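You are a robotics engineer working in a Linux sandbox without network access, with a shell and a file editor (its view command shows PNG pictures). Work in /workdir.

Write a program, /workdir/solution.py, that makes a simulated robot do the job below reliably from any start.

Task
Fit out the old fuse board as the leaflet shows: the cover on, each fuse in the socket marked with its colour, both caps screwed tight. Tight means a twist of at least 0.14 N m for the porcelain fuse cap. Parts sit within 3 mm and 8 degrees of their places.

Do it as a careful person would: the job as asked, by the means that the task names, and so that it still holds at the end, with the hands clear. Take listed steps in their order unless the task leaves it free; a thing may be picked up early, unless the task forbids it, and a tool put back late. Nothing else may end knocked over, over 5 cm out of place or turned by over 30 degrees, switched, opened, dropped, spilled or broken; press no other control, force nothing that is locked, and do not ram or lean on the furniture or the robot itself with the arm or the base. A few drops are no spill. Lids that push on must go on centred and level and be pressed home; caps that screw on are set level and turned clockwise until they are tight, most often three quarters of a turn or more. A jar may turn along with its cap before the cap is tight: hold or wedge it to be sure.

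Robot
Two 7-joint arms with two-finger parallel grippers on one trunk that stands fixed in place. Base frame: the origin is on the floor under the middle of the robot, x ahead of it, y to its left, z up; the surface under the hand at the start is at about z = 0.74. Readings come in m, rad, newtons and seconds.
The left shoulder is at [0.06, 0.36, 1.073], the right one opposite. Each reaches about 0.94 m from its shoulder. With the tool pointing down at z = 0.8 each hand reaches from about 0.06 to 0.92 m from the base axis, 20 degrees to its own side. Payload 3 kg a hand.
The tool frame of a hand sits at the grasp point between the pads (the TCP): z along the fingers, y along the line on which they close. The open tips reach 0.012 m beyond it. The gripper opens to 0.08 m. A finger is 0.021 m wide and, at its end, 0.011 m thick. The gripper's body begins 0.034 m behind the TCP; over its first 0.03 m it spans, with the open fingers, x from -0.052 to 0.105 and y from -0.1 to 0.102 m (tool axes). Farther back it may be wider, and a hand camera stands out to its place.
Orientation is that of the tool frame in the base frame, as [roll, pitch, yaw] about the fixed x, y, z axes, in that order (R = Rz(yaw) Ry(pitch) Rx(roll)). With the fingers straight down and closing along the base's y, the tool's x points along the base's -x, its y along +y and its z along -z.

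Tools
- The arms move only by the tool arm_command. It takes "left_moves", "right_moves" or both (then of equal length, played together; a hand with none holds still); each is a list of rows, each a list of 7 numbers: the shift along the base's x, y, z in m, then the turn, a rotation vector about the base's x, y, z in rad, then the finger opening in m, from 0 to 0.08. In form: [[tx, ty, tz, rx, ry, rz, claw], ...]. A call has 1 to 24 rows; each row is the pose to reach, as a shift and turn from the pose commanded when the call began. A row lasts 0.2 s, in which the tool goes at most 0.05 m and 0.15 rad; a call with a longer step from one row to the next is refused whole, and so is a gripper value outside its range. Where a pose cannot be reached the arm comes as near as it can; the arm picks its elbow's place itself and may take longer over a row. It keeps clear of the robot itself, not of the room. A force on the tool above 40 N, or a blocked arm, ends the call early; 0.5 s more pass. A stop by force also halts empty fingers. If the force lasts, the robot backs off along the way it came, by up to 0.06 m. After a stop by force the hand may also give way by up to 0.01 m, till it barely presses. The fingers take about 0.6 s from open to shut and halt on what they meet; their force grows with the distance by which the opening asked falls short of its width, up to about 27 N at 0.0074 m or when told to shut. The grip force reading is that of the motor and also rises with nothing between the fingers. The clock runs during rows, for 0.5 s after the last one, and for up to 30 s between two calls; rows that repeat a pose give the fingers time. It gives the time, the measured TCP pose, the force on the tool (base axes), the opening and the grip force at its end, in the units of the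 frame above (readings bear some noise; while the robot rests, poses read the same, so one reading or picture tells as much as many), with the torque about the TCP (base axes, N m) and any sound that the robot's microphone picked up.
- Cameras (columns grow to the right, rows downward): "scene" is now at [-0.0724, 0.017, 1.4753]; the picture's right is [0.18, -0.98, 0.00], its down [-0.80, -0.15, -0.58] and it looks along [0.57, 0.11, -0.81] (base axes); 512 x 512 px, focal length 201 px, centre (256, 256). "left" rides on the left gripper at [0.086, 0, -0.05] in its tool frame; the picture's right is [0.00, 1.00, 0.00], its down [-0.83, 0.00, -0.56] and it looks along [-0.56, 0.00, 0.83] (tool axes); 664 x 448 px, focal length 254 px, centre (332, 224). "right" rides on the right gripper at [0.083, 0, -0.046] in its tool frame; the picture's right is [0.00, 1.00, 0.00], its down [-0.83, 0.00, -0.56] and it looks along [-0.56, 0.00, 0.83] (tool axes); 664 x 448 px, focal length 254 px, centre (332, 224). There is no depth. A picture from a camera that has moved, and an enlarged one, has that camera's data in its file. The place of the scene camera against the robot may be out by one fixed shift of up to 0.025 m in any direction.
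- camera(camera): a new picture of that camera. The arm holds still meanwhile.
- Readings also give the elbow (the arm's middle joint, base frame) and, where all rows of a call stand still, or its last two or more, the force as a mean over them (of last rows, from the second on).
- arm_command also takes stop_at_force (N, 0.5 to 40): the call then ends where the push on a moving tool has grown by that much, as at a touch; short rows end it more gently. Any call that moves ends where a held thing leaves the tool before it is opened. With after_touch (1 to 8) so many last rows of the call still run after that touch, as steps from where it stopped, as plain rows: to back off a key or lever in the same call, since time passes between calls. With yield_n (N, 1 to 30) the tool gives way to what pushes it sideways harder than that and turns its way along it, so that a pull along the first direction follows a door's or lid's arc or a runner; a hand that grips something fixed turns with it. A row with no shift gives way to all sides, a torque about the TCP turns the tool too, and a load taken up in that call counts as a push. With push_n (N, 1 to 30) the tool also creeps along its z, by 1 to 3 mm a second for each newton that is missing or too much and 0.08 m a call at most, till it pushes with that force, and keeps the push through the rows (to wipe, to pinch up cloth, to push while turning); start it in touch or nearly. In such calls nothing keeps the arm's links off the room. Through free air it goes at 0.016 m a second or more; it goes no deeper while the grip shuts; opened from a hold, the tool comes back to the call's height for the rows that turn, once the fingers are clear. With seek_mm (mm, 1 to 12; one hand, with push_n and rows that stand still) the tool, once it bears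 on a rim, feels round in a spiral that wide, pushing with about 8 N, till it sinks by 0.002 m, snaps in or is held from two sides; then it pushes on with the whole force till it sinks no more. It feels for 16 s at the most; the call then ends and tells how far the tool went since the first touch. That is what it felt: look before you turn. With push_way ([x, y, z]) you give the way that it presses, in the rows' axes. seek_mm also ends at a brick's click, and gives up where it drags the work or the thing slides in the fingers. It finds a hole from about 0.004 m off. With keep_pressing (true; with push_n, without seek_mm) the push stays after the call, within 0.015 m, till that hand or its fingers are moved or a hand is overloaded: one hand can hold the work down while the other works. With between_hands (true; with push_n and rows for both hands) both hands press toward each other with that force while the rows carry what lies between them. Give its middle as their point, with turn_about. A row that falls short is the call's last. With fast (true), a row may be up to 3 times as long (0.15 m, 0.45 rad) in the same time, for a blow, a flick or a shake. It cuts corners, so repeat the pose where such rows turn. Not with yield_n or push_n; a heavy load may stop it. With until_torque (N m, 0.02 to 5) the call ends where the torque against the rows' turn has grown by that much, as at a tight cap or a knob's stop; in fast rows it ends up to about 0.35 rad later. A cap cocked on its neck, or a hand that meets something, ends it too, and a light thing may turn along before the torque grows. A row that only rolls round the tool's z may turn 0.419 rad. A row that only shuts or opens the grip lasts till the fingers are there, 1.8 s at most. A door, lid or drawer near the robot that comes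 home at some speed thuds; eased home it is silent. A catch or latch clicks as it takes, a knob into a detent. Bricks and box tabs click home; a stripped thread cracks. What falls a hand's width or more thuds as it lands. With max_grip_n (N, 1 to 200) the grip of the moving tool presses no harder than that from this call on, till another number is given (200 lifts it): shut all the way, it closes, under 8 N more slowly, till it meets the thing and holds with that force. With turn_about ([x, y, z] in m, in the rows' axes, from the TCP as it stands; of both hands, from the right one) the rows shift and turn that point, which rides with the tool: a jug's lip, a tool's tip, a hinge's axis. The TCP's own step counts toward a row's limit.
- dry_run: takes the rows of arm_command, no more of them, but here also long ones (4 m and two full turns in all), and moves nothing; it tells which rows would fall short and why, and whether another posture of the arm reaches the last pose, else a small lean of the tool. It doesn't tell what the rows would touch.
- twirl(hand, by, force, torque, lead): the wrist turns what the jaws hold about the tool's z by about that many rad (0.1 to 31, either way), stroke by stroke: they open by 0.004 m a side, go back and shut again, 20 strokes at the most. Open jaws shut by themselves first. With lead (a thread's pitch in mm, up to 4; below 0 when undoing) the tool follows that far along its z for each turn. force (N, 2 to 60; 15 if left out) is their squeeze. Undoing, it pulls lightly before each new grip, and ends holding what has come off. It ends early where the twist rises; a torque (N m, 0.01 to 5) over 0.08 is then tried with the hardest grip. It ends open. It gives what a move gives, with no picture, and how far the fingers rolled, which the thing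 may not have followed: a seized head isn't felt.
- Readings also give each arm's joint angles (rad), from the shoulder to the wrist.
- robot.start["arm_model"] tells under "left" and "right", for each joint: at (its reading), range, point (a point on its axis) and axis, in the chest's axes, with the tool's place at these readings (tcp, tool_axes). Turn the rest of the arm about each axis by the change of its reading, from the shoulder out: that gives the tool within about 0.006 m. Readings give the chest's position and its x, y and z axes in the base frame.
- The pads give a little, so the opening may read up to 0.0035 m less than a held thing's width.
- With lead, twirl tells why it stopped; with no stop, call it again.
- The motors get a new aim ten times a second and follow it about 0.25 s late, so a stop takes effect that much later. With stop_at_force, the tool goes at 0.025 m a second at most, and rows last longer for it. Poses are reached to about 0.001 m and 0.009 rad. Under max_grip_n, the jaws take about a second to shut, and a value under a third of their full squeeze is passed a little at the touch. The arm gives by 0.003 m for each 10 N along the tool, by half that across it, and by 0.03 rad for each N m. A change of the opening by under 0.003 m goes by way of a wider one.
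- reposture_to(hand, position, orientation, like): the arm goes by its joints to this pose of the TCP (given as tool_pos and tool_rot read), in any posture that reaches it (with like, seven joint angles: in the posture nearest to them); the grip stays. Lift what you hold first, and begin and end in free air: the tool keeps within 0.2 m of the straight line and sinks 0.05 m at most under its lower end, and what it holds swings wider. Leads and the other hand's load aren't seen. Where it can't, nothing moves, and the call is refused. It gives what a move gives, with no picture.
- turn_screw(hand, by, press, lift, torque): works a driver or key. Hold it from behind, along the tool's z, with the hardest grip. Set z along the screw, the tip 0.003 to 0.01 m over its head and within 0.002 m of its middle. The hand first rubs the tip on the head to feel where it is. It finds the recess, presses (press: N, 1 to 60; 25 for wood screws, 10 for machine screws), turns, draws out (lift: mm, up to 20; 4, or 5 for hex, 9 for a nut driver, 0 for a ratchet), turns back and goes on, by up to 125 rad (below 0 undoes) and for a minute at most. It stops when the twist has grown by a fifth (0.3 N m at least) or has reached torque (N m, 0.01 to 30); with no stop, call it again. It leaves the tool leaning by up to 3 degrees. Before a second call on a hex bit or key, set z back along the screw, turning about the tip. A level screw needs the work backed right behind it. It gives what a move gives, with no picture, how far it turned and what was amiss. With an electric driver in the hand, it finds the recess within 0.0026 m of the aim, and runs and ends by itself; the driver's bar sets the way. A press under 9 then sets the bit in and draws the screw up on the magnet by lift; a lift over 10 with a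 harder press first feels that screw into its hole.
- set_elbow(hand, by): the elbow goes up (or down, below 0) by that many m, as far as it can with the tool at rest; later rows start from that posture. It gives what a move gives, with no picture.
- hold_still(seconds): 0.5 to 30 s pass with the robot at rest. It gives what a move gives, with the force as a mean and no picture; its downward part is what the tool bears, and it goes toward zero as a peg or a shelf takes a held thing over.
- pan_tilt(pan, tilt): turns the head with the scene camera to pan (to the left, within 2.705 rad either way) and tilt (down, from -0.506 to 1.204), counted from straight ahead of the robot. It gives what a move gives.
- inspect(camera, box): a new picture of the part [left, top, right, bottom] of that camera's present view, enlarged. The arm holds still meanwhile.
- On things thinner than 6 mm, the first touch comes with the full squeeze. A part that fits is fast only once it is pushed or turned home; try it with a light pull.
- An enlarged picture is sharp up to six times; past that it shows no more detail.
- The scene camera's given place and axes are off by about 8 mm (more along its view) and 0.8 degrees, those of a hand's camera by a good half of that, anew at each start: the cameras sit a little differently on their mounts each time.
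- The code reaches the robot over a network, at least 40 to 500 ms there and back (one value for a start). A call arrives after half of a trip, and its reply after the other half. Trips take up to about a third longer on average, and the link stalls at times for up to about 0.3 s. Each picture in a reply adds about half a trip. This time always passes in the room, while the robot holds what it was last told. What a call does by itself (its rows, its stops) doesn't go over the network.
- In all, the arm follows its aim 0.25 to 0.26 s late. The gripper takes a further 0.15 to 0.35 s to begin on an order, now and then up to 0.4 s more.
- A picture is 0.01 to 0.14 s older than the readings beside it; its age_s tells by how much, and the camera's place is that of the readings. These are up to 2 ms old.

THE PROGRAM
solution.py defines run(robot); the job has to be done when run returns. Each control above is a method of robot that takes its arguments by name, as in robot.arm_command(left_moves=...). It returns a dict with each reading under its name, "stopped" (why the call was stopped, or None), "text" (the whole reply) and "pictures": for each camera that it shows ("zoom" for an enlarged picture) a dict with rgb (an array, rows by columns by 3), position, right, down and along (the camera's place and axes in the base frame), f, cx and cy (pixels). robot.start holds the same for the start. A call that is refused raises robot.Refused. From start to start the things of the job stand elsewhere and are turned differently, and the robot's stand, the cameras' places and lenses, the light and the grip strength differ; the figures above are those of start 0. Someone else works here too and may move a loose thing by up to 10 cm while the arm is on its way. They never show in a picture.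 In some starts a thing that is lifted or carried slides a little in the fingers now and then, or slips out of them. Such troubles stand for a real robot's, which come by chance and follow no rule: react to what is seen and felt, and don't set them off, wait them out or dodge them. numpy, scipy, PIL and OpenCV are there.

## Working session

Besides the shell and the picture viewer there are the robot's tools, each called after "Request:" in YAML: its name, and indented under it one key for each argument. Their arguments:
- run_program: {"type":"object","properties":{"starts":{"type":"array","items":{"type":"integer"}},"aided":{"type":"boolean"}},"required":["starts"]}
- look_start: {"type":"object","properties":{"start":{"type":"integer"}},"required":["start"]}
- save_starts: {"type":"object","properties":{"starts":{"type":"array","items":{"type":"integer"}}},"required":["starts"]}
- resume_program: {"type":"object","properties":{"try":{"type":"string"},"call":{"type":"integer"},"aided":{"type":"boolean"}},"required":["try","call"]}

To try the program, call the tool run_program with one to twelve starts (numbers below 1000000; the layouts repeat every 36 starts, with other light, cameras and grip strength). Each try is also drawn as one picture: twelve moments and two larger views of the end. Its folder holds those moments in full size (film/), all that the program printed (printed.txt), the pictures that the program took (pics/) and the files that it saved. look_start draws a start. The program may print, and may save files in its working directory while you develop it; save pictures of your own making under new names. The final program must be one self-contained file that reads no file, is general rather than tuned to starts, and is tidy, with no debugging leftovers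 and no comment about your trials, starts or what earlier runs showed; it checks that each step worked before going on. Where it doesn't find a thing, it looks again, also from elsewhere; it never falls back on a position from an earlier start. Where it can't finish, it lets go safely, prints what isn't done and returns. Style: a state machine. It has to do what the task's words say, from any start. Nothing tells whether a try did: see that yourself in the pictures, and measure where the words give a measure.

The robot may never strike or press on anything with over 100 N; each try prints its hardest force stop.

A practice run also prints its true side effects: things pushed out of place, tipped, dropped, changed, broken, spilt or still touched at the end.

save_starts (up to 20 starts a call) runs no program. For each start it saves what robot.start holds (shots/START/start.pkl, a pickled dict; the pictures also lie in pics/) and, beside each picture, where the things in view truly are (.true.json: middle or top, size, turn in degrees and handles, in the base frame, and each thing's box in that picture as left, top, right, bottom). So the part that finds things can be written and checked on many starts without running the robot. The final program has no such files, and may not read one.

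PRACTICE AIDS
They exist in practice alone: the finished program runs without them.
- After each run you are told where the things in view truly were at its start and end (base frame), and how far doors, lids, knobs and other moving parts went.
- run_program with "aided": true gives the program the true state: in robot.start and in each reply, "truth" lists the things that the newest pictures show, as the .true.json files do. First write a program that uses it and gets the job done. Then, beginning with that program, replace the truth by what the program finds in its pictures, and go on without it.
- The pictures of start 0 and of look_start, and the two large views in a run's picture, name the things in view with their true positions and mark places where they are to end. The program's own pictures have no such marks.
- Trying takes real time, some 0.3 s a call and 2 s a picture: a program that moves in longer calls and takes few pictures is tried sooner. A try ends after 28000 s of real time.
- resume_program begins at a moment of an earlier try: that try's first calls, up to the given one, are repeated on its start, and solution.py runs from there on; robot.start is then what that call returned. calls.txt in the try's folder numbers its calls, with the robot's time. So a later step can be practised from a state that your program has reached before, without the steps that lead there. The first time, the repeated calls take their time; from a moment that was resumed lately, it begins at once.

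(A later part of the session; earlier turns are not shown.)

```bash
cd /workdir && cat src/a_shapes.py src/b_vision.py
```

```text
"""Fit out the fuse board: the cover, the green fuse, the red fuse, then both caps.

Things are found with the hand cameras, by laying their known outlines on the pictures' edges. Each part is
looked at before it is gripped, measured in the fingers before it is put in, and looked at again in its place.
The job itself is the state machine Job at the end of this file.
"""
from dataclasses import dataclass
from functools import cached_property
from itertools import chain, product

import cv2
import numpy as np
from scipy.spatial import cKDTree
from scipy.spatial.transform import Rotation

MM = 0.001
TABLE = 0.74
UP = np.array([0.0, 0.0, 1.0])


class Setback(Exception):
    """A step did not work out."""


# ---------------------------------------------------------------- poses (4 x 4 matrices)

def frame(shift=(0, 0, 0), turn=(0, 0, 0)):
    """The pose with this shift and rotation vector."""
    pose = np.eye(4)
    pose[:3, :3] = cv2.Rodrigues(np.array(turn, float))[0]
    pose[:3, 3] = shift
    return pose


def spin(angle):
    return frame(turn=angle * UP)


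def raised(pose, by):
    return frame(by * UP) @ pose


def backed(pose, by):
    """A tool pose drawn back along its fingers."""
    return pose @ frame(-by * UP)


def inverse(pose):
    return np.linalg.inv(pose)


def apply(pose, points):
    return np.asarray(points) @ pose[:3, :3].T + pose[:3, 3]


def rotvec(pose):
    return Rotation.from_matrix(pose[:3, :3]).as_rotvec()


def unit(vectors):
    return vectors / (np.linalg.norm(vectors, axis=-1, keepdims=True) + 1e-12)


def distance(one, other):
    return float(np.linalg.norm(one - other))


def wrap(angle):
    return (angle + np.pi) % (2 * np.pi) - np.pi


def swing(start, end):
    """The rotation vector that turns one direction into another by the shortest way."""
    normal = np.cross(start, end)
    return unit(normal) * np.arctan2(np.linalg.norm(normal), start @ end)


def pointing_down(at, yaw, tilt=0.0):
    """A tool pose. At yaw 0 the camera looks along +x; a positive tilt lifts the camera's side of the hand."""
    return frame(at, yaw * UP) @ frame(turn=(0, np.pi + tilt, 0))


# ---------------------------------------------------------------- shapes (mm, foot at z = 0)

def drum(material, *profile, at=(0, 0)):
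    """A convex round piece, given by (radius, height) pairs."""
    angles = np.linspace(0, 2 * np.pi, 48, endpoint=False)
    circle = np.column_stack([np.cos(angles), np.sin(angles), 0 * angles])
    return material, np.vstack([circle * radius + (*at, z) for radius, z in profile]) * MM


def block(material, length, width, low, high, at=(0, 0), bevel=0):
    """A box with bevelled edges; points are spread over its top so that it can serve as an obstacle."""
    points = []
    for axis in range(3):
        half = np.array([length, width, high - low]) / 2 - bevel * (np.arange(3) != axis)
        points += product(*((-h, h) for h in half))
    points += product(*(np.linspace(-h, h, int(h / 4) + 2) for h in half[:2]), [half[2]])
    return material, (np.array(points) + (*at, (low + high) / 2)) * MM


def fuse_shape(colour):
    return [drum("porcelain", (4.5, 6), (10.7, 12.4), (10.7, 19.6)),
            drum(colour, (10.75, 19.6), (10.75, 44.2)),
            drum("porcelain", (10.7, 44.2), (10.7, 45.7), (7, 50)),
            drum(colour, (4.6, 50.1))]


SOCKET_X, SOCKET_Y, LABEL_Y, SLAB_TOP, RIM_TOP = (-31, 31), 16, -38, 21, 62.2


def board_shape(labels=("green", "red"), covered=False):
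    pieces = [block("slate", 200, 130, 1, SLAB_TOP, bevel=2.4)]
    pieces += [drum("brass", (4.1, 21), (2.5, 22.8), at=at) for at in product((-88, 88), (-53, 53))]
    if covered:
        pieces.append(block("brown", 122, 54, SLAB_TOP, 57, at=(0, SOCKET_Y), bevel=1.2))
    for x, colour in zip(SOCKET_X, labels):
        at = x, SOCKET_Y
        if not covered:
            pieces.append(drum("porcelain", (22, SLAB_TOP), (22, 41.4), (19, 50.3), at=at))
        pieces += [drum("porcelain", (19, 57 if covered else 50.3), (19, 61.2), (18, RIM_TOP), at=at),
                   drum("hollow", (14.5, 62), at=at), block(colour, 42, 28, 20.9, 21.1, at=(x, LABEL_Y))]
    return pieces


SHAPES = {
    "board": board_shape(),
    "cover": [block("brown", 122, 54, 0, 36, bevel=1.2)] + [drum("dark", (20, 36.1), at=(x, 0)) for x in SOCKET_X],
    "green fuse": fuse_shape("green"),
    "red fuse": fuse_shape("red"),
    "cap": [drum("brass", (12.2, 0), (13.3, 2), (13.3, 13)), drum("porcelain", (17.1, 13), (17.2, 28.5), (15.1, 33))],
    "stand": [block("wood", 144, 44, 0, 26, bevel=1), drum("blue", (10.7, 26), (10.7, 50.2)),
              drum("porcelain", (10.7, 50.2), (10.7, 51.7), (7, 56)), drum("blue", (4.6, 56.1))],
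    "leaflet": [("porcelain", np.array([(96.5 * x, 212 * y, 265 * (1 - abs(x)))
                                        for x, y in product(np.linspace(-1, 1, 41), np.linspace(-1, 1, 31))]) * MM)],
}


@dataclass(eq=False)
class Thing:
    kind: str
    pose: np.ndarray
    score: float = 0.0
    shape: list = None
    hidden_below: float = -1.0

    def __post_init__(self):
        self.shape = self.shape or SHAPES[self.kind]

    @property
    def at(self):
        return self.pose[:3, 3]

    @property
    def points(self):
        return apply(self.pose, np.vstack([points for _, points in self.shape]))

    @property
    def middle(self):
        return self.points.mean(0)

    @property
    def radius(self):
        return np.linalg.norm((self.points - self.middle)[:, :2], axis=1).max()


# ---------------------------------------------------------------- seeing

# Range of (lightness, greenness, warmth) of each material, against the table's own.
MATERIALS = {
    "table": ((-1.0, 0.6), (-0.04, 0.05), (-0.08, 0.1)),
    "porcelain": ((-0.3, 1.2), (-0.14, -0.045), (-0.08, 0.14)),
    "slate": ((-1.6, -0.15), (-0.16, -0.055), (-0.22, 0.02)),
    "brown": ((-1.6, -0.15), (-0.28, -0.11), (0.06, 0.5)),
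    "red": ((-1.0, 0.5), (-0.8, -0.22), (0.12, 0.8)),
    "green": ((-1.0, 0.4), (0.06, 0.6), (-0.3, 0.06)),
    "blue": ((-1.2, 0.3), (-0.3, -0.05), (-0.8, -0.2)),
    "brass": ((-1.0, 0.7), (-0.08, 0.2), (0.15, 0.7)),
    "wood": ((-0.5, 0.7), (-0.11, 0.03), (0.17, 0.5)),
    "dark": ((-2.6, -0.6), (-0.14, 0.08), (-0.15, 0.2)),
    "hollow": ((-2.0, 0.2), (-0.14, 0.1), (-0.15, 0.4)),
}
COLOUR_STEP = np.array([0.3, 0.04, 0.08])
TYPICAL = {name: np.mean(ranges, axis=1) / COLOUR_STEP for name, ranges in MATERIALS.items()}
OPPONENT = np.array([[0.33, 0.33, 0.33], [-3.0, 6.0, -3.0], [1.5, 0.0, -1.5]])
MASKED = 255
# What the hand hides of its own camera's picture: (inner y, outer y, z) of pad and finger, and the palm's edge.
FINGER_SECTIONS = ((0, 0.013, 0.014), (0, 0.013, -0.011)), ((0.002, 0.015, -0.008), (0.004, 0.036, -0.07))
PALM_EDGE = 0.7


def colour_features(rgb):
    red, green, blue = np.moveaxis(np.log(np.maximum(rgb, 0) + 8), -1, 0)
    return np.stack([(red + green + blue) / 3, green - (red + blue) / 2, (red - blue) / 2], -1)


def sample(image, pixels, outside=0):
    """The image's values at (rows x columns x 2) pixel positions."""
    return cv2.remap(image, np.float32(pixels), None, cv2.INTER_LINEAR, borderValue=(outside,) * 3)


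class View:
    """A hand camera's picture. mount, the correction of the camera's place, is shared by all its views."""

    def __init__(self, picture, tool, opening, mount):
        self.rgb = picture["rgb"].astype(np.float32)
        self.focal = picture["f"]
        self.centre = np.array([picture["cx"], picture["cy"]]) - 0.5
        axes = Rotation.from_matrix(np.column_stack([picture[k] for k in ("right", "down", "along")]))
        self.given = frame(picture["position"], axes.as_rotvec())
        self.tool, self.mount = tool, mount
        self.maps = {}
        self.masked = np.zeros(self.rgb.shape[:2], np.uint8)
        self.masked[max(0, int(self.centre[1] + PALM_EDGE * self.focal)):] = 1
        for side, section in product((-1, 1), FINGER_SECTIONS):
            self.hide(apply(tool, [(x, side * (opening / 2 + y), z) for inner, outer, z in section
                                   for x, y in product((-0.012, 0.012), (inner, outer))]))

    @property
    def pose(self):
        return self.given @ frame(self.mount[:3], self.mount[3:])

    def project(self, points):
        pose = self.pose
        local = (points - pose[:3, 3]) @ pose[:3, :3]
        return self.centre + self.focal * local[..., :2] / np.maximum(local[..., 2:], 0.005)

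    def hide(self, points):
        """Leave out of all searches what the picture shows between these points."""
        cv2.fillConvexPoly(self.masked, cv2.convexHull(np.int32(self.project(points))), 1)

    def shows(self, points):
        """For each point: is it in the picture, and not hidden?"""
        return sample(1 - np.float32(self.masked), self.project(points))

    def covers(self, thing, point):
        """Does the thing's outline enclose this point in the picture?"""
        outline = cv2.convexHull(np.float32(self.project(thing.points)))
        return cv2.pointPolygonTest(outline, self.project(point).tolist(), False) > 0

    @cached_property
    def colours(self):
        """Colour features of each pixel against those of the table round it."""
        features = colour_features(cv2.GaussianBlur(self.rgb, (0, 0), 0.8))
        coarse = features[::4, ::4]
        table = (np.abs(coarse[..., 1] - 0.12) < 0.05) & (coarse[..., 0] > np.median(coarse[..., 0]) - 0.7)
        usual = np.median(coarse[table], axis=0) if table.any() else np.float32([4.8, 0.11, 0.04])
        weight = np.float32(table & (np.abs(coarse[..., 2] - usual[2]) < 0.12))
        local = cv2.GaussianBlur((coarse - usual) * weight[..., None], (0, 0), 9)
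        local /= cv2.GaussianBlur(weight, (0, 0), 9)[..., None] + 0.03
        return features - usual - cv2.resize(local, features.shape[1::-1])

    def map(self, material):
        """How well each pixel fits a material, from 0 to 1."""
        if material not in self.maps:
            low, high = np.float32(MATERIALS[material]).T
            miss = (np.clip(self.colours, low, high) - self.colours) / np.float32(COLOUR_STEP)
            self.maps[material] = np.exp(-8 * (miss ** 2).sum(-1))
        return self.maps[material] * (1 - self.masked)

    def outlines(self, thing):
        """The thing's pieces from back to front: material, and the outline in its own axes and in pixels."""
        eye = apply(inverse(thing.pose), self.pose[:3, 3])
        found = []
        for material, points in thing.shape:
            pixels = self.project(apply(thing.pose, points))
            hull = cv2.convexHull(np.float32(pixels), returnPoints=False)[:, 0]
            order = abs(eye[2] - (points[0, 2] + points[-1, 2]) / 2), np.linalg.norm(eye - points[0])
            found.append((order, material, points[hull], pixels[hull]))
        return [entry[1:] for entry in sorted(found, key=lambda entry: entry[0], reverse=True)]

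    def draw(self, outlines):
        """An image of piece numbers; 0 is the background."""
        numbers = np.zeros(self.rgb.shape[:2], np.uint8)
        for number, (_, _, pixels) in enumerate(outlines, 1):
            cv2.fillConvexPoly(numbers, np.int32(np.clip(pixels, -3e4, 3e4) * 16), number, shift=4)
        numbers[self.masked > 0] = MASKED
        return numbers

    def edges(self, thing, reach, behind=None):
        """Search the picture across the thing's outlines, up to reach pixels to each side.

        Gives points of the thing, their normals in the picture, the pixels where their edges are, and how
        clear each edge is."""
        backdrop = self.outlines(behind) if behind else []
        outlines = backdrop + self.outlines(thing)
        numbers = self.draw(outlines)
        typical = np.array([TYPICAL[name] for name in ["table"] + [entry[0] for entry in outlines]])
        points, normals, owners = [], [], []
        for number, (_, corners, pixels) in enumerate(outlines[len(backdrop):], len(backdrop) + 1):
            sides = np.roll(pixels, -1, axis=0) - pixels
            ends = np.r_[0, np.cumsum(np.linalg.norm(sides, axis=1))]
            marks = np.linspace(0, ends[-1], int(np.clip(ends[-1] / 4, 12, 90)), endpoint=False)
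            side = np.minimum(np.searchsorted(ends, marks, "right"), len(sides)) - 1
            points.append(np.column_stack([np.interp(marks, ends, np.r_[c, c[0]]) for c in corners.T]))
            normals.append(unit(sides[side]) @ [[0, -1], [1, 0]])
            owners.append(np.full(len(marks), number))
        points, normals, owners = map(np.concatenate, (points, normals, owners))
        pixels = self.project(apply(thing.pose, points))
        across = pixels[:, None] + normals[:, None] * np.array([[-1.5], [2.0], [-reach - 3], [reach + 3]])
        beside = cv2.remap(numbers, np.float32(across), None, cv2.INTER_NEAREST, borderValue=MASKED)
        keep = (beside[:, 0] == owners) & (beside[:, 1] < owners) & (beside[:, 2:] != MASKED).all(1)
        contrast = typical[owners] - typical[beside[:, 1] * keep]
        keep &= (np.linalg.norm(contrast, axis=1) > 1) & (points[:, 2] > thing.hidden_below)
        points, normals, pixels, contrast = points[keep], normals[keep], pixels[keep], unit(contrast[keep])
        if not keep.any():
            return points, normals, pixels, np.zeros(0)

        steps = np.arange(-reach - 3, reach + 4)
        line = pixels[:, None] + normals[:, None] * steps[:, None]
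        aside = normals[:, None, ::-1] * (1, -1)
        profile = sum(sample(self.rgb, line + k * aside) for k in (-1, 0, 1)) / 3
        features = colour_features(profile) / COLOUR_STEP
        drop = features[:, 1:-5] + features[:, 2:-4] - features[:, 4:-2] - features[:, 5:-1]
        response = np.einsum("nkc,nc->nk", drop, contrast) / 2
        best = np.argmax(response * (1 - 0.4 * (steps[3:-3] / reach) ** 2), axis=1)
        rows = np.arange(len(best))
        window = profile[rows[:, None], best[:, None] + np.arange(7)] @ OPPONENT.T
        inner, outer = window[:, :2].mean(1), window[:, -2:].mean(1)
        share = np.einsum("nkc,nc->nk", window[:, 1:-1] - outer[:, None], inner - outer)
        share /= ((inner - outer) ** 2).sum(1, keepdims=True) + 1e-6
        offset = steps[3:-3][best] + np.clip(share.sum(1) - 2.5, -1.5, 1.5)
        return points, normals, pixels + normals * offset[:, None], np.clip(response[rows, best] - 0.4, 0, 1)


def fit(thing, views, slack, start_within, axes=np.eye(4), behind=None, mount_slack=np.zeros(6)):
    """Move a thing until its outlines lie on the pictures' edges, and score the match.

    slack is how far it may stray along and about the axes (0: not at all); behind is a thing that it is seen
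    against. With mount_slack the camera's mount is fitted as well."""
    slack = np.r_[slack, mount_slack]
    free = slack > 0
    mount, first_mount, first = views[0].mount, views[0].mount.copy(), thing.pose
    pivot = frame(thing.middle, rotvec(axes))
    change = np.zeros(12)

    def settle(values):
        change[free] = values * slack[free]
        thing.pose = pivot @ frame(change[:3], change[3:6]) @ inverse(pivot) @ first
        mount[:] = first_mount + change[6:]

    def misses():
        return np.concatenate([((view.project(apply(thing.pose, points)) - seen) * normals).sum(1)
                               for view, (points, normals, seen, _) in zip(views, found)])

    values = np.zeros(free.sum())
    scales = np.array([view.focal / distance(view.pose[:3, 3], pivot[:3, 3]) for view in views])
    for within in np.maximum(start_within * np.array([1, 0.6, 0.3, 0.15, 0]), 0.0006):
        reaches = np.int32(np.clip(within * scales, 2, 30))
        found = [view.edges(thing, reach, behind) for view, reach in zip(views, reaches)]
        clear = np.concatenate([entry[3] for entry in found])
        if clear.sum() < 8:
            thing.score = 0.0
            return thing
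        spread = np.concatenate([np.full(len(entry[3]), 0.3 * reach) for entry, reach in zip(found, reaches)])
        miss = misses()
        slopes = []
        for nudge in np.eye(len(values)) * 0.01:
            settle(values + nudge)
            slopes.append((misses() - miss) / 0.01)
        slopes, step = np.array(slopes), np.zeros(len(values))
        for _ in range(6):
            weight = 0.2 * clear / (spread ** 2 + (miss + step @ slopes) ** 2)
            step = -np.linalg.solve(slopes * weight @ slopes.T + np.eye(len(values)), slopes @ (weight * miss) + values)
        values += step
        settle(values)
    thing.score = float(np.mean(clear * (np.abs(misses()) < np.maximum(1.3, 2.5 * spread - 1))))
    return thing
```

```bash
cd /workdir && cat src/c_detect.py src/d_scene.py; cat dbg.py; cat lg.sh
```

```text
# For each kind: its telling material, the height and the radius of that patch, and the turns to try.
CUES = {
    "board": ("slate", 0.02, 0.09, np.arange(0, 360, 10)),
    "cover": ("brown", 0.025, 0.055, np.arange(0, 180, 10)),
    "stand": ("blue", 0.04, 0.016, np.arange(0, 180, 10)),
    "green fuse": ("green", 0.034, 0.014, [0]),
    "red fuse": ("red", 0.034, 0.014, [0]),
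    "cap": ("porcelain", 0.026, 0.017, [0]),
}
CELL = 0.003
GRID = np.stack(np.meshgrid(np.arange(0.1, 1.15, CELL), np.arange(-0.9, 0.65, CELL), [0.0]), -1)[:, :, 0]
DISC = np.array([spot for spot in product(np.linspace(-1, 1, 29), repeat=2) if np.hypot(*spot) <= 1])
ON_TABLE = np.array([0.01, 0.01, 0.004, 0, 0, 0.2])


def patches(view, material, height, radius):
    """Where on the table patches of a material stand out from it, the clearest first."""
    pixels = view.project(GRID + (TABLE + height) * UP)
    narrow, wide = ((int(factor * radius / CELL) | 1,) * 2 for factor in (1.7, 5))
    plan = sample(view.map(material), pixels)
    patch = cv2.blur(cv2.blur(plan, narrow), narrow) - 0.7 * cv2.blur(plan, wide)
    strength = patch * cv2.blur(sample(view.map("table"), pixels), wide) ** 2
    peaks = (patch == cv2.dilate(patch, np.ones(narrow))) & (strength > 0.005)
    return GRID[peaks][np.argsort(-strength[peaks])] + TABLE * UP


def best_by_colour(view, kind, poses, spread):
    """Of these poses, each also shifted by up to spread, the one that the picture's colours suit best."""
    nudges = np.array(list(product(np.linspace(-spread, spread, 9), repeat=2))) @ np.eye(2, 3)
    outline = view.project(Thing(kind, poses[0]).points)
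    probes = outline.mean(0) + 1.2 * np.linalg.norm(outline - outline.mean(0), axis=1).max() * DISC
    shifts = view.project(poses[0][:3, 3] + nudges) - view.project(poses[0][:3, 3])
    seen = {name: sample(view.map(name), probes[:, None] + shifts) * (2 if name in ("red", "green") else 1)
            for name in {"table"} | {material for material, _ in SHAPES[kind]}}
    matches = []
    for pose in poses:
        outlines = view.outlines(Thing(kind, pose))
        numbers = cv2.remap(view.draw(outlines), np.float32(probes[None]), None, cv2.INTER_NEAREST)[0]
        materials = ["table"] + [entry[0] for entry in outlines]
        matches.append(sum(seen[name][numbers == number].sum(0) for number, name in enumerate(materials)))
    pose, nudge = np.unravel_index(np.argmax(matches), np.shape(matches))
    return Thing(kind, frame(nudges[nudge]) @ poses[pose])


def share_in_view(view, thing):
    return float(view.shows(thing.points[None]).mean())


def bare_share(view, thing, shrink):
    """How much of the thing's shrunken outline the picture shows as bare table."""
    points = thing.middle + shrink * (thing.points - thing.middle)
    return float(sample(view.map("table"), view.project(points[None])).mean())


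def detect(view, kind):
    """The things of one kind that a picture shows on the table, the surest first."""
    material, height, radius, turns = CUES[kind]
    slack = ON_TABLE * (1, 1, 1, 1, 1, len(turns) > 1)
    found = []
    for place in patches(view, material, height, radius)[:3 if len(turns) > 1 else 6]:
        thing = best_by_colour(view, kind, [frame(place, np.radians(turn) * UP) for turn in turns], 0.01 + 0.3 * radius)
        if share_in_view(view, thing) > 0.6:
            fit(thing, [view], slack, 0.005 + 0.1 * radius)
            sight = thing.at - view.pose[:3, 3]
            thing.pose = frame(sight * (TABLE - thing.at[2]) / sight[2]) @ thing.pose
            found.append(thing)
    return sorted(found, key=lambda thing: -thing.score)


def survey_maps(views):
    """Two maps of the table, 1 where it is bare, -1 where not, 0 where unseen: by the pictures' mean, and by any."""
    points = GRID + TABLE * UP
    bare = np.array([sample(view.map("table"), view.project(points)) for view in views])
    seen = np.array([view.shows(points) for view in views])
    return (2 * bare - seen).sum(0) / np.maximum(seen.sum(0), 1), 2 * bare.max(0) - seen.max(0)


def cells(points):
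    return (points[..., :2] - GRID[0, 0, :2]) / CELL


def find_leaflets(views, plans, in_front):
    """The leaflets that face a point, found by the notch of their width that they leave in the bare table."""
    step = 0.005
    span = np.arange(-140, 141) * step
    patch = np.stack(np.meshgrid(span + 0.55, span, [0.0]), -1)[:, :, 0]
    depth, side = np.meshgrid(np.arange(-12, 13) * step, np.abs(np.arange(-50, 51)) * step)
    edge = np.float32(-np.sign(depth) * (np.abs(depth) < 0.027) * (side < 0.208))
    ends = np.float32((depth > 0) * (side > 0.213) * (side < 0.242))
    found = []
    for angle in np.radians(np.arange(-90, 91, 2)):
        points = apply(spin(angle), patch)
        edge_fit, ends_fit = (cv2.filter2D(sample(plan, cells(points)), -1, kernel / np.abs(kernel).sum())
                              for plan, kernel in zip(plans, (edge, ends)))
        score = (edge_fit + 0.3 * ends_fit) * (edge_fit > 0.55) * (ends_fit > 0.2)
        score *= patch[..., 0] > apply(spin(-angle), in_front)[0] + 0.05
        peaks = (score == cv2.dilate(score, np.ones((41, 41)))) & (score > 0.75)
        found += [Thing("leaflet", frame(foot + TABLE * UP, angle * UP) @ frame((0.0965, 0, 0)), value)
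                  for foot, value in zip(points[peaks], score[peaks])]
    return apart([leaflet for leaflet in found if all(bare_share(view, leaflet, 0.9) < 0.2 for view in views)], 0.4)


def apart(things, distance):
    """The things without those that lie near a surer one."""
    kept = []
    for thing in sorted(things, key=lambda thing: -thing.score):
        if all(np.linalg.norm(thing.at - other.at) > distance for other in kept):
            kept.append(thing)
    return kept


# ---------------------------------------------------------------- what stands on the table

GLIMPSED, FAINT, SURE = 0.25, 0.4, 0.6  # match scores: enough at close range, worth a closer look, beyond doubt
FLAT = np.array([0.01, 0.01, 0, 0, 0, 0.1])
LOOSE_KINDS = "cover", "green fuse", "red fuse", "cap", "stand"


class Scene:
    """The board with what is fitted to it, the leaflets, and the loose things."""

    def __init__(self, board):
        self.board = board
        self.labels = "green", "red"
        self.fitted = {}
        self.leaflets, self.loose = [], []
        self.bare = np.zeros(GRID.shape[:2], np.float32)

    def survey(self, views):
        """Take stock from whole pictures of the board's surroundings."""
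        spots = apply(self.board.pose, np.array([[(x + shift, LABEL_Y, SLAB_TOP) for x in SOCKET_X]
                                                 for shift in (-18, 18)]) * MM)
        greenness = sum(sample(view.map("green") - view.map("red"), view.project(spots)).sum(0) for view in views)
        self.labels = ("green", "red") if greenness[0] > greenness[1] else ("red", "green")
        self.reshape_board()
        plans = survey_maps(views)
        self.bare = plans[0]
        self.leaflets = find_leaflets(views, plans, self.board.at)
        for view in views:
            self.note(view)

    def note(self, view):
        """Bring the loose things up to date with a whole picture."""
        self.loose = [thing for thing in self.loose if bare_share(view, thing, 0.5) < 0.75]
        for kind in LOOSE_KINDS:
            for thing in detect(view, kind):
                if thing.score > FAINT and not any(view.covers(big, thing.at) for big in [self.board, *self.leaflets]):
                    if thing.score > SURE:
                        self.loose = [old for old in self.loose if old.kind != kind or distance(old.at, thing.at) > 0.02]
                    self.loose.append(thing)
        self.loose = apart(self.loose, 0.02)

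    def follow_board(self, *views):
        """Fit the board anew, wherever in the pictures it now is; tells whether it was found."""
        nearby = (frame((x, y, 0)) @ self.board.pose for x, y in product((0, -0.014, 0.014), repeat=2))
        for poses in (lambda: nearby, lambda: [board.pose for board in detect(views[-1], "board")]):
            for pose in poses():
                board = fit(Thing("board", pose, shape=self.board.shape), views, FLAT, 0.008)
                if board.score > SURE:
                    self.board = board
                    return True
        return False

    def place_on_board(self, label, height):
        """The pose over the socket with this label, or between both sockets for None."""
        x = SOCKET_X[self.labels.index(label)] if label else 0
        return self.board.pose @ frame((x * MM, SOCKET_Y * MM, height))

    def reshape_board(self):
        """Let the board's shape include the parts on it."""
        self.board.shape = board_shape(self.labels, covered=None in self.fitted)
        for label in set(self.fitted) - {None}:
            kind = self.fitted[label]
            seat = inverse(self.board.pose) @ self.place_on_board(label, PARTS[kind].seat)
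            pieces = [(material, apply(seat, points)) for material, points in SHAPES[kind]]
            self.board.shape += [(material, np.maximum(points, (-1, -1, RIM_TOP * MM)))
                                 for material, points in pieces if points[:, 2].max() > RIM_TOP * MM]

    def obstacles(self, but=None):
        return np.vstack([thing.points for thing in [self.board, *self.leaflets, *self.loose] if thing is not but])

    def free_spots(self, radius, but=None):
        """Places on the table with nothing within this radius, the nearest to the board first."""
        size = int(2 * (radius + 0.01) / CELL) | 1
        spots = GRID[::10, ::10][cv2.blur(self.bare, (size, size))[::10, ::10] > 0.85] + TABLE * UP
        spots = spots[cKDTree(self.obstacles(but)[:, :2]).query(spots[:, :2])[0] > radius + 0.02]
        return sorted(spots, key=lambda spot: distance(spot, self.board.at))


# ---- development hooks
import pickle as _pickle, functools as _ft, time as _time
np.set_printoptions(precision=3, suppress=True, linewidth=200)
_count = [0]
_look = Arm.look
_log = open("log.txt", "w")
_job = [None]
def _p(*a):
    print(*a, file=_log); _log.flush()
def _saving_look(self, zoom_on=None):
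    view = _look(self, zoom_on)
    j = _job[0]
    _pickle.dump(dict(rgb=np.uint8(view.rgb), focal=view.focal, centre=view.centre, given=view.given, tool=view.tool, gap=self.gap, mount=view.mount.copy(), side=self.side, t=self.readings["t"],
                      in_hand=j.in_hand, step=j.steps[:1], board=j.scene and (j.scene.board.pose, j.scene.board.shape)), open("v%03d.pkl" % _count[0], "wb"))
    _p("    v%03d" % _count[0], "zoom" if zoom_on is not None else "whole")
    _count[0] += 1
    return view
Arm.look = _saving_look
_call = Arm.call
def _logging_call(self, control, **a):
    r = _call(self, control, **a)
    rows = a.get(self.side + "_moves", [])
    _p("      %.1f %s %d rows %s pos %s gap %.4f F %s %s %s" % (r["t"], control, len(rows), {k: v for k, v in a.items() if not k.endswith("moves")} or "", np.round(self.pose[:3, 3], 4).tolist(), self.gap, str(r[self.side + "_ft_force"]) + " Tz %.2f" % self.twist, (r["stopped"] or "")[:90],
        " | ".join(l for l in r["text"].split("\n") if any(w in l for w in ("short", "sound", "rolled", "since", "heard")))))
    return r
Arm.call = _logging_call
_fit = fit
def fit(thing, views, slack, start_within, *a, **k):
    before = thing.at.copy()
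    _fit(thing, views, slack, start_within, *a, **k)
    import sys
    who = sys._getframe(1).f_code.co_name
    if who != "detect":
        _p("      fit[%s] %s score %.2f at %s moved %s tilt %.1f" % (who, thing.kind, thing.score, np.round(thing.at, 4).tolist(), np.round((thing.at - before) * 1000, 1), np.degrees(np.arccos(min(1, thing.pose[2, 2])))))
    return thing
def _wrap(name):
    f = getattr(Job, name)
    @_ft.wraps(f)
    def g(self):
        _job[0] = self
        _p("%.1f %s %s" % (self.arm.readings["t"], name.upper(), self.steps[:1])); t0 = _time.process_time()
        try:
            nxt = f(self)
        except Exception as e:
            _p("  !!", repr(e)); raise
        if name in ("survey", "search", "approach", "recover") and self.scene:
            _p("   loose:", [(t.kind, np.round(t.at[:2], 3).tolist(), round(t.score, 2)) for t in self.scene.loose])
        if name == "survey":
            _p("   leaflets:", [(np.round(t.at[:2], 3).tolist(), round(np.degrees(rotvec(t.pose)[2]))) for t in self.scene.leaflets], self.scene.labels, self.arm.mount * 1000)
        if name == "choose" and self.plan:
            p = self.plan; _p("   plan: cost %.2f %s pick %s gripcost %.2f spot %s" % (p.cost, p.arm.side, p.arm.split(p.pick), p.grip.cost, None if p.spot is None else p.spot[:3, 3]))
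        if _time.process_time() - t0 > 3: _p("   cpu %.1f" % (_time.process_time() - t0))
        return nxt
    setattr(Job, name, g)
for _n in "find_board survey choose search approach grasp carry set_aside put_down insert check seat tighten next_step recover give_up finish".split():
    _wrap(_n)
#!/bin/bash
# lg.sh run from to : compact log
cut -c1-${4:-200} runs/$1/log.txt | sed -n "$2,$3p" | grep -v -E "arm_command 1 rows  pos.*Tz -?[0-9.]+ *$" | sed -e 's/arm_command //' -e 's/stopped in row/SIR/' -e 's/(right hand): //' -e 's/^      / /'
```

```bash
cd /workdir && cp -r src bak/src_1010 && grep -n -E "^[0-9]|!!" runs/022_start0/log.txt | tail -42 | cut -c1-150; grep -n TIGHTEN runs/022_start0/log.txt | head -3
```

```text
197:148.4 SURVEY [('cap', 'green')]
218:166.8 CHOOSE [('cap', 'green')]
222:173.8 APPROACH [('cap', 'green')]
237:179.2 GRASP [('cap', 'green')]
245:188.2 CARRY [('cap', 'green')]
256:190.8 INSERT [('cap', 'green')]
267:204.5 CHECK [('cap', 'green')]
278:209.2 TIGHTEN [('cap', 'green')]
326:290.6 CHECK [('cap', 'green')]
337:297.4 NEXT_STEP [('cap', 'green')]
338:297.4 CHOOSE [('cap', 'red')]
343:306.7 APPROACH [('cap', 'red')]
349:310.7 GRASP [('cap', 'red')]
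357:320.0 CARRY [('cap', 'red')]
368:323.3 INSERT [('cap', 'red')]
379:337.8 CHECK [('cap', 'red')]
390:344.7 TIGHTEN [('cap', 'red')]
392:  !! Setback('the arm did not get to its pose')
393:346.6 RECOVER [('cap', 'red')]
400:353.6 CHECK [('cap', 'red')]
411:360.7 TIGHTEN [('cap', 'red')]
413:  !! Setback('the arm did not get to its pose')
414:362.5 RECOVER [('cap', 'red')]
421:369.5 CHECK [('cap', 'red')]
432:376.3 TIGHTEN [('cap', 'red')]
434:  !! Setback('the arm did not get to its pose')
435:378.2 RECOVER [('cap', 'red')]
442:385.2 CHECK [('cap', 'red')]
453:392.2 TIGHTEN [('cap', 'red')]
455:  !! Setback('the arm did not get to its pose')
456:394.5 RECOVER [('cap', 'red')]
463:401.8 CHECK [('cap', 'red')]
474:408.8 TIGHTEN [('cap', 'red')]
476:  !! Setback('the arm did not get to its pose')
477:410.8 RECOVER [('cap', 'red')]
484:417.8 CHECK [('cap', 'red')]
495:424.9 TIGHTEN [('cap', 'red')]
497:  !! Setback('the arm did not get to its pose')
498:426.8 RECOVER [('cap', 'red')]
505:434.0 CHECK [('cap', 'red')]
516:441.7 GIVE_UP [('cap', 'red')]
517:441.7 FINISH [('cap', 'red')]
278:209.2 TIGHTEN [('cap', 'green')]
390:344.7 TIGHTEN [('cap', 'red')]
411:360.7 TIGHTEN [('cap', 'red')]
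```

```bash
cd /workdir && grep -n -E "^[0-9]|!!" runs/022_start34/log.txt | head -24 | cut -c1-150; grep -n -E "^[0-9]|!!|plan" runs/022_start15/log.txt | head -70 | cut -c1-170
```

```text
1:0.0 FIND_BOARD [('cover', None)]
4:4.6 SURVEY [('cover', None)]
25:23.6 CHOOSE [('cover', None)]
27:23.6 APPROACH [('cover', None)]
33:26.4 GRASP [('cover', None)]
41:35.6 CARRY [('cover', None)]
52:37.9 INSERT [('cover', None)]
69:60.1 CHECK [('cover', None)]
80:65.8 NEXT_STEP [('cover', None)]
81:65.8 CHOOSE [('green fuse', 'green')]
83:65.8 APPROACH [('green fuse', 'green')]
89:68.2 GRASP [('green fuse', 'green')]
97:77.0 CARRY [('green fuse', 'green')]
108:81.1 INSERT [('green fuse', 'green')]
120:97.6 CHECK [('green fuse', 'green')]
131:  !! Setback('the green fuse is not in its place')
132:102.6 RECOVER [('green fuse', 'green')]
139:110.7 CHOOSE [('green fuse', 'green')]
141:110.7 SEARCH [('green fuse', 'green')]
163:  !! Setback('the green fuse is nowhere to be seen')
164:129.2 RECOVER [('green fuse', 'green')]
170:131.7 CHOOSE [('green fuse', 'green')]
172:131.7 SEARCH [('green fuse', 'green')]
194:  !! Setback('the green fuse is nowhere to be seen')
1:0.0 FIND_BOARD [('cover', None)]
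4:3.9 SURVEY [('cover', None)]
25:24.2 CHOOSE [('cover', None)]
26:   plan: cost 1.54 right pick [ 0.253  0.848  0.77   0.38  -0.325  0.    -0.175] gripcost 1.20 spot None
27:24.2 APPROACH [('cover', None)]
42:27.3 GRASP [('cover', None)]
47:  !! Setback('the cover is not between the fingers')
48:32.4 RECOVER [('cover', None)]
56:39.2 CHOOSE [('cover', None)]
57:   plan: cost 1.73 right pick [ 0.252  0.846  0.77   0.38  -0.325  0.    -0.173] gripcost 1.40 spot None
58:39.2 APPROACH [('cover', None)]
64:42.7 GRASP [('cover', None)]
69:  !! Setback('the cover is not between the fingers')
70:47.5 RECOVER [('cover', None)]
78:54.7 CHOOSE [('cover', None)]
79:   plan: cost 1.95 right pick [ 0.252  0.847  0.77   0.381 -0.324  0.    -0.17 ] gripcost 1.60 spot None
80:54.7 APPROACH [('cover', None)]
96:58.3 GRASP [('cover', None)]
101:  !! Setback('the cover is not between the fingers')
102:63.4 RECOVER [('cover', None)]
110:70.4 CHOOSE [('cover', None)]
111:   plan: cost 2.14 right pick [ 0.252  0.847  0.77   0.381 -0.324  0.    -0.172] gripcost 1.80 spot None
112:70.4 APPROACH [('cover', None)]
127:74.7 GRASP [('cover', None)]
132:  !! Setback('the cover is not between the fingers')
133:80.4 RECOVER [('cover', None)]
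141:87.2 CHOOSE [('cover', None)]
142:   plan: cost 2.34 right pick [ 0.252  0.847  0.77   0.38  -0.325  0.    -0.174] gripcost 2.00 spot None
143:87.2 APPROACH [('cover', None)]
158:90.9 GRASP [('cover', None)]
163:  !! Setback('the cover is not between the fingers')
164:95.8 RECOVER [('cover', None)]
172:102.6 CHOOSE [('cover', None)]
173:   plan: cost 2.54 right pick [ 0.252  0.846  0.77   0.381 -0.324  0.    -0.17 ] gripcost 2.20 spot None
174:102.6 APPROACH [('cover', None)]
188:  !! Setback('the cover is not where it was seen')
189:106.5 RECOVER [('cover', None)]
197:114.4 CHOOSE [('cover', None)]
198:   plan: cost 2.54 right pick [ 0.252  0.846  0.77   0.382 -0.323  0.    -0.168] gripcost 2.20 spot None
199:114.4 APPROACH [('cover', None)]
205:118.5 GRASP [('cover', None)]
210:  !! Setback('the cover is not between the fingers')
211:123.7 RECOVER [('cover', None)]
219:130.4 CHOOSE [('cover', None)]
220:   plan: cost 2.75 right pick [ 0.251  0.847  0.77   0.382 -0.322  0.    -0.166] gripcost 2.40 spot None
221:130.4 APPROACH [('cover', None)]
236:134.1 GRASP [('cover', None)]
241:  !! Setback('the cover is not between the fingers')
242:139.0 RECOVER [('cover', None)]
250:145.8 CHOOSE [('cover', None)]
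251:   plan: cost 2.94 right pick [ 0.252  0.846  0.77   0.381 -0.324  0.    -0.171] gripcost 2.60 spot None
252:145.8 APPROACH [('cover', None)]
267:149.3 GRASP [('cover', None)]
275:159.0 CARRY [('cover', None)]
286:162.4 INSERT [('cover', None)]
301:195.5 CHECK [('cover', None)]
312:201.5 NEXT_STEP [('cover', None)]
313:201.5 CHOOSE [('green fuse', 'green')]
314:   plan: cost 0.18 right pick [ 0.855  0.649  0.781 -0.     0.     0.     2.025] gripcost 0.00 spot None
315:201.5 APPROACH [('green fuse', 'green')]
321:204.5 GRASP [('green fuse', 'green')]
329:214.2 CARRY [('green fuse', 'green')]
340:219.2 INSERT [('green fuse', 'green')]
353:238.3 CHECK [('green fuse', 'green')]
364:243.5 NEXT_STEP [('green fuse', 'green')]
365:243.5 CHOOSE [('red fuse', 'red')]
366:   plan: cost 0.12 right pick [ 1.179  0.503  0.781  0.     0.    -0.     0.13 ] gripcost 0.00 spot None
367:243.5 APPROACH [('red fuse', 'red')]
382:247.6 GRASP [('red fuse', 'red')]
390:257.0 CARRY [('red fuse', 'red')]
```

```bash
cd /workdir && ./lg.sh 022_start0 379 400 330; echo; ./lg.sh 022_start34 97 139 260; echo; ./lg.sh 022_start15 27 56 260
```

```text
337.8 CHECK [('cap', 'red')]
 341.6 13 rows  pos [0.6057, -0.0011, 0.8775] gap 0.0482 F [0.6, -0.7, 1.0] Tz -0.01  
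    v046 whole
 344.7 10 rows  pos [0.6065, 0.0021, 0.8797] gap 0.0482 F [1.1, 1.9, 1.5] Tz 0.01  
    v047 whole
 fit[follow_board] board score 0.70 at [0.6025, -0.034, 0.74] moved [0.1 0.2 0. ] tilt 0.0
 fit[seen_in_place] cap score 0.88 at [0.6046, 0.0006, 0.8011] moved [-0.2 -0.3  8.6] tilt 0.2
 fit[seen_in_place] cap score 0.88 at [0.6046, 0.0005, 0.8011] moved [-0.2 -0.3  4.6] tilt 0.2
 fit[seen_in_place] cap score 0.88 at [0.6046, 0.0005, 0.8011] moved [-0.2 -0.3  0.6] tilt 0.2
 fit[seen_in_place] cap score 0.81 at [0.6044, 0.0001, 0.8012] moved [-0.4 -0.8 -3.3] tilt 1.3
 fit[seen_in_place] cap score 0.79 at [0.6044, 0.0, 0.8012] moved [-0.4 -0.8 -7.3] tilt 1.3
344.7 TIGHTEN [('cap', 'red')]
 346.6 5 rows  pos [0.605, 0.0006, 0.8805] gap 0.0440 F [0.3, 0.3, 0.0] Tz 0.03  left hand out of reach, approached as far as the arm can: row 2 (row 2: joint 7 at its end (1 is at the shoulder); short by 0.001 m and 0.122 rad)
  !! Setback('the arm did not get to its pose')
346.6 RECOVER [('cap', 'red')]
 348.7 4 rows  pos [0.6039, -0.0, 0.9987] gap 0.0440 F [0.2, -0.5, -0.1] Tz -0.01  left hand out of reach, approached as far as the arm can: row 3 (row 3: joint 7 at its end (1 is at the shoulder); short by 0.019 m and 0.0 rad)
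 353.6 21 rows  pos [0.3913, 0.1419, 1.0467] gap 0.0800 F [-0.2, -0.1, 0.1] Tz 0.05  
    v048 whole
 fit[follow_board] board score 0.85 at [0.6028, -0.0339, 0.74] moved [0.3 0.  0. ] tilt 0.0
   loose: [('stand', [0.448, 0.089], 0.96), ('cap', [0.973, -0.424], 0.64), ('stand', [0.429, 0.109], 0.46)]
353.6 CHECK [('cap', 'red')]

77.0 CARRY [('green fuse', 'green')]
 81.1 15 rows  pos [0.6387, -0.0986, 0.8662] gap 0.0205 F [0.0, 0.1, 0.2] Tz 0.00  
    v016 whole
 fit[follow_board] board score 0.86 at [0.6726, -0.0931, 0.74] moved [ 0.5 -0.8  0. ] tilt 0.0
    v017 zoom
 fit[measure_hold] green fuse score 0.68 at [0.6386, -0.0994, 0.8257] moved [ 0.5  0.6 -0.3] tilt 0.3
 fit[measure_hold] green fuse score 0.19 at [0.6397, -0.0945, 0.8223] moved [1.6 5.5 0.3] tilt 4.0
 fit[measure_hold] green fuse score 0.15 at [0.6401, -0.0948, 0.8173] moved [ 1.9  5.2 -0.7] tilt 7.4
 fit[measure_hold] green fuse score 0.13 at [0.6387, -0.0986, 0.8148] moved [0.5 1.4 0.8] tilt 0.2
 fit[measure_hold] green fuse score 0.10 at [0.6375, -0.1023, 0.81] moved [-0.6 -2.3  0. ] tilt 2.1
 fit[measure_hold] green fuse score 0.07 at [0.6382, -0.0998, 0.807] moved [0.1 0.2 1. ] tilt 1.5
81.1 INSERT [('green fuse', 'green')]
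 83.2 1 rows {'stop_at_force': 4} pos [0.6382, -0.1, 0.8511] gap 0.0205 F [-0.2, -0.9, -0.7] Tz 0.02  
 84.4 3 rows {'stop_at_force': 4} pos [0.6392, -0.1016, 0.8487] gap 0.0205 F [0.2, 0.4, 0.3] Tz 0.00  
 86.2 5 rows {'stop_at_force': 4} pos [0.6387, -0.0997, 0.8409] gap 0.0205 F [0.1, 0.0, -0.8] Tz -0.02  
 87.3 2 rows {'stop_at_force': 4} pos [0.6386, -0.0996, 0.8401] gap 0.0205 F [0.1, 0.3, -0.8] Tz -0.02  
 89.0 5 rows {'stop_at_force': 4} pos [0.6393, -0.101, 0.8327] gap 0.0205 F [1.0, -1.0, -0.1] Tz -0.04  
 90.3 3 rows {'stop_at_force': 4} pos [0.6401, -0.0995, 0.8305] gap 0.0205 F [-0.3, 0.7, -0.1] Tz 0.02  
 91.8 4 rows {'stop_at_force': 4} pos [0.6369, -0.1001, 0.825] gap 0.0205 F [-0.3, -1.0, 0.0] Tz -0.01  
 93.2 4 rows {'stop_at_force': 4} pos [0.6394, -0.1009, 0.82] gap 0.0205 F [-0.5, -0.5, -0.3] Tz 0.02  
 94.8 3 rows {'stop_at_force': 4} pos [0.6394, -0.0998, 0.8187] gap 0.0205 F [-1.1, -0.7, 0.4] Tz 0.01 SIR 3 the force on the tool changed by as much as was asked; the  
 97.6 4 rows  pos [0.6395, -0.0996, 0.8788] gap 0.0354 F [0.1, 0.8, -0.4] Tz 0.00  
97.6 CHECK [('green fuse', 'green')]
 99.1 3 rows  pos [0.6384, -0.1025, 0.876] gap 0.0354 F [0.0, 0.0, 0.0] Tz -0.01  
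    v018 whole
 102.6 10 rows  pos [0.6387, -0.1006, 0.8767] gap 0.0354 F [-1.0, 0.4, -0.1] Tz -0.02  
    v019 whole
 fit[follow_board] board score 0.83 at [0.6724, -0.093, 0.74] moved [-0.2  0.1  0. ] tilt 0.0
 fit[seen_in_place] green fuse score 0.15 at [0.6375, -0.1017, 0.7682] moved [-0.9 -0.7 -0.8] tilt 0.5
 fit[seen_in_place] green fuse score 0.33 at [0.6366, -0.1039, 0.7733] moved [-1.8 -2.9  0.3] tilt 0.6
 fit[seen_in_place] green fuse score 0.33 at [0.6364, -0.1033, 0.7729] moved [-2.  -2.4 -4.1] tilt 0.4
 fit[seen_in_place] green fuse score 0.20 at [0.6395, -0.1032, 0.7792] moved [ 1.1 -2.2 -1.8] tilt 0.3
 fit[seen_in_place] green fuse score 0.17 at [0.6389, -0.1025, 0.7823] moved [ 0.5 -1.5 -2.7] tilt 0.2
  !! Setback('the green fuse is not in its place')
102.6 RECOVER [('green fuse', 'green')]
 105.9 4 rows  pos [0.6385, -0.0998, 1.0503] gap 0.0402 F [1.4, 0.8, 1.1] Tz -0.02  
 110.7 20 rows  pos [0.4062, -0.2076, 1.0488] gap 0.0800 F [0.6, -0.3, 0.3] Tz 0.00  
    v020 whole
 fit[follow_board] board score 0.90 at [0.6741, -0.0934, 0.74] moved [ 1.7 -0.3  0. ] tilt 0.0
   loose: [('stand', [0.45, 0.018], 0.98), ('red fuse', [0.364, 0.081], 0.95), ('cap', [0.915, -0.151], 0.88), ('cap', [0.595, -0.225], 0.85), ('cap', [0.978, -0.492], 0.57), ('cover', [1.164, -0.619], 0.41)]
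110.7 CHOOSE [('green fuse', 'green')]

24.2 APPROACH [('cover', None)]
 27.3 6 rows  pos [0.863, -0.1706, 0.8226] gap 0.0682 F [0.1, 0.7, 0.7] Tz 0.02  
    v008 whole
 fit[follow_board] board score 0.00 at [0.6605, -0.0498, 0.74] moved [-1.4 -0.4  0. ] tilt 0.0
 fit[follow_board] board score 0.00 at [0.6619, -0.0633, 0.74] moved [0. 0. 0.] tilt 0.0
 fit[follow_board] board score 0.00 at [0.6619, -0.0353, 0.74] moved [0. 0. 0.] tilt 0.0
 fit[follow_board] board score 0.00 at [0.6479, -0.0493, 0.74] moved [0. 0. 0.] tilt 0.0
 fit[follow_board] board score 0.00 at [0.6479, -0.0633, 0.74] moved [0. 0. 0.] tilt 0.0
 fit[follow_board] board score 0.00 at [0.6479, -0.0353, 0.74] moved [0. 0. 0.] tilt 0.0
 fit[follow_board] board score 0.00 at [0.6759, -0.0493, 0.74] moved [0. 0. 0.] tilt 0.0
 fit[follow_board] board score 0.00 at [0.6759, -0.0633, 0.74] moved [0. 0. 0.] tilt 0.0
 fit[follow_board] board score 0.00 at [0.6759, -0.0353, 0.74] moved [0. 0. 0.] tilt 0.0
 fit[follow_board] board score 0.00 at [1.184, 0.0415, 0.74] moved [0. 0. 0.] tilt 0.0
 fit[approach] cover score 0.66 at [0.9101, -0.1148, 0.74] moved [0.6 0.2 0. ] tilt 0.0
   loose: [('cap', [0.682, -0.267], 1.0), ('stand', [0.412, 0.051], 0.98), ('red fuse', [0.252, 0.105], 0.85), ('cap', [0.531, 0.161], 0.75), ('green fuse', [0.486, 0.129], 0.74), ('cover', [0.91, -0.115], 0.66), ('cap', [0.945, -0.456], 0.68)]
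27.3 GRASP [('cover', None)]
 32.4 2 rows {'stop_at_force': 4} pos [0.8781, -0.15, 0.774] gap 0.0682 F [-0.4, 0.4, -0.2] Tz 0.01  
    v009 zoom
 fit[grasp] cover score 0.19 at [0.9099, -0.114, 0.74] moved [-0.2  0.7  0. ] tilt 0.0
  !! Setback('the cover is not between the fingers')
32.4 RECOVER [('cover', None)]
 35.4 4 rows  pos [0.8595, -0.1709, 0.8257] gap 0.0682 F [0.2, 0.4, 0.4] Tz 0.05  
 37.2 5 rows  pos [0.8626, -0.1728, 1.0503] gap 0.0682 F [-0.3, 0.0, -1.0] Tz 0.01  
 39.2 6 rows  pos [0.63, -0.2144, 1.0502] gap 0.0800 F [0.4, 0.6, 0.4] Tz 0.03  
    v010 whole
 fit[follow_board] board score 0.97 at [0.6619, -0.0494, 0.74] moved [ 0. -0.  0.] tilt 0.0
   loose: [('cap', [0.681, -0.267], 1.0), ('stand', [0.412, 0.051], 0.98), ('cover', [0.909, -0.115], 0.88), ('red fuse', [0.252, 0.105], 0.85), ('cap', [0.531, 0.161], 0.75), ('green fuse', [0.486, 0.129], 0.74), ('cap', [0.945, -0.456], 0.68)]
39.2 CHOOSE [('cover', None)]
```

```bash
cd /workdir && cat ov.py crop.py; cat runs/022_start0/calls.txt | sed -n 215,235p | cut -c1-300
```

```text
# overlay: python3 ov.py out.png  run:vNNN:kind:x,y,z[,yaw] ...
import sys
from tl import *
def one(spec):
    parts=spec.split(':'); v=vload(f'runs/{parts[0]}/v{int(parts[1]):03d}.pkl')
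    if len(parts)==2: return np.uint8(v.rgb)
    c=[float(x) for x in parts[3].split(',')]
    th=S.Thing(parts[2].replace('_',' '),S.frame(c[:3],(0,0,np.radians(c[3]) if len(c)>3 else 0)))
    im=overlay(v,[th],1); im[v.masked>0]=im[v.masked>0]*0.7
    return im
if __name__=='__main__': mont([one(s) for s in sys.argv[3:]],int(sys.argv[2]),sys.argv[1])
# crop.py out cols run:N:cx,cy,half ...
import sys
from tl import *
ims=[]
for s in sys.argv[3:]:
    r,n,c=s.split(':'); x,y,h=map(int,c.split(',')); im=np.uint8(vload(f'runs/{r}/v{int(n):03d}.pkl').rgb)[max(0,y-h):y+h,max(0,x-h):x+h]
    ims.append(cv2.resize(im,(400,400),interpolation=cv2.INTER_CUBIC))
mont(ims,int(sys.argv[2]),sys.argv[1])
215 335.0 s arm_command
216 336.3 s arm_command
217 337.8 s arm_command
218 341.6 s arm_command
219 341.7 s camera
220 344.7 s arm_command
221 344.9 s camera
222 346.6 s arm_command
223 347.4 s arm_command
224 348.7 s arm_command
225 353.6 s arm_command
226 353.7 s camera
227 357.4 s arm_command
228 357.6 s camera
229 360.7 s arm_command
230 360.8 s camera
231 362.5 s arm_command
232 363.3 s arm_command
233 364.4 s arm_command
234 369.5 s arm_command
235 369.7 s camera
```

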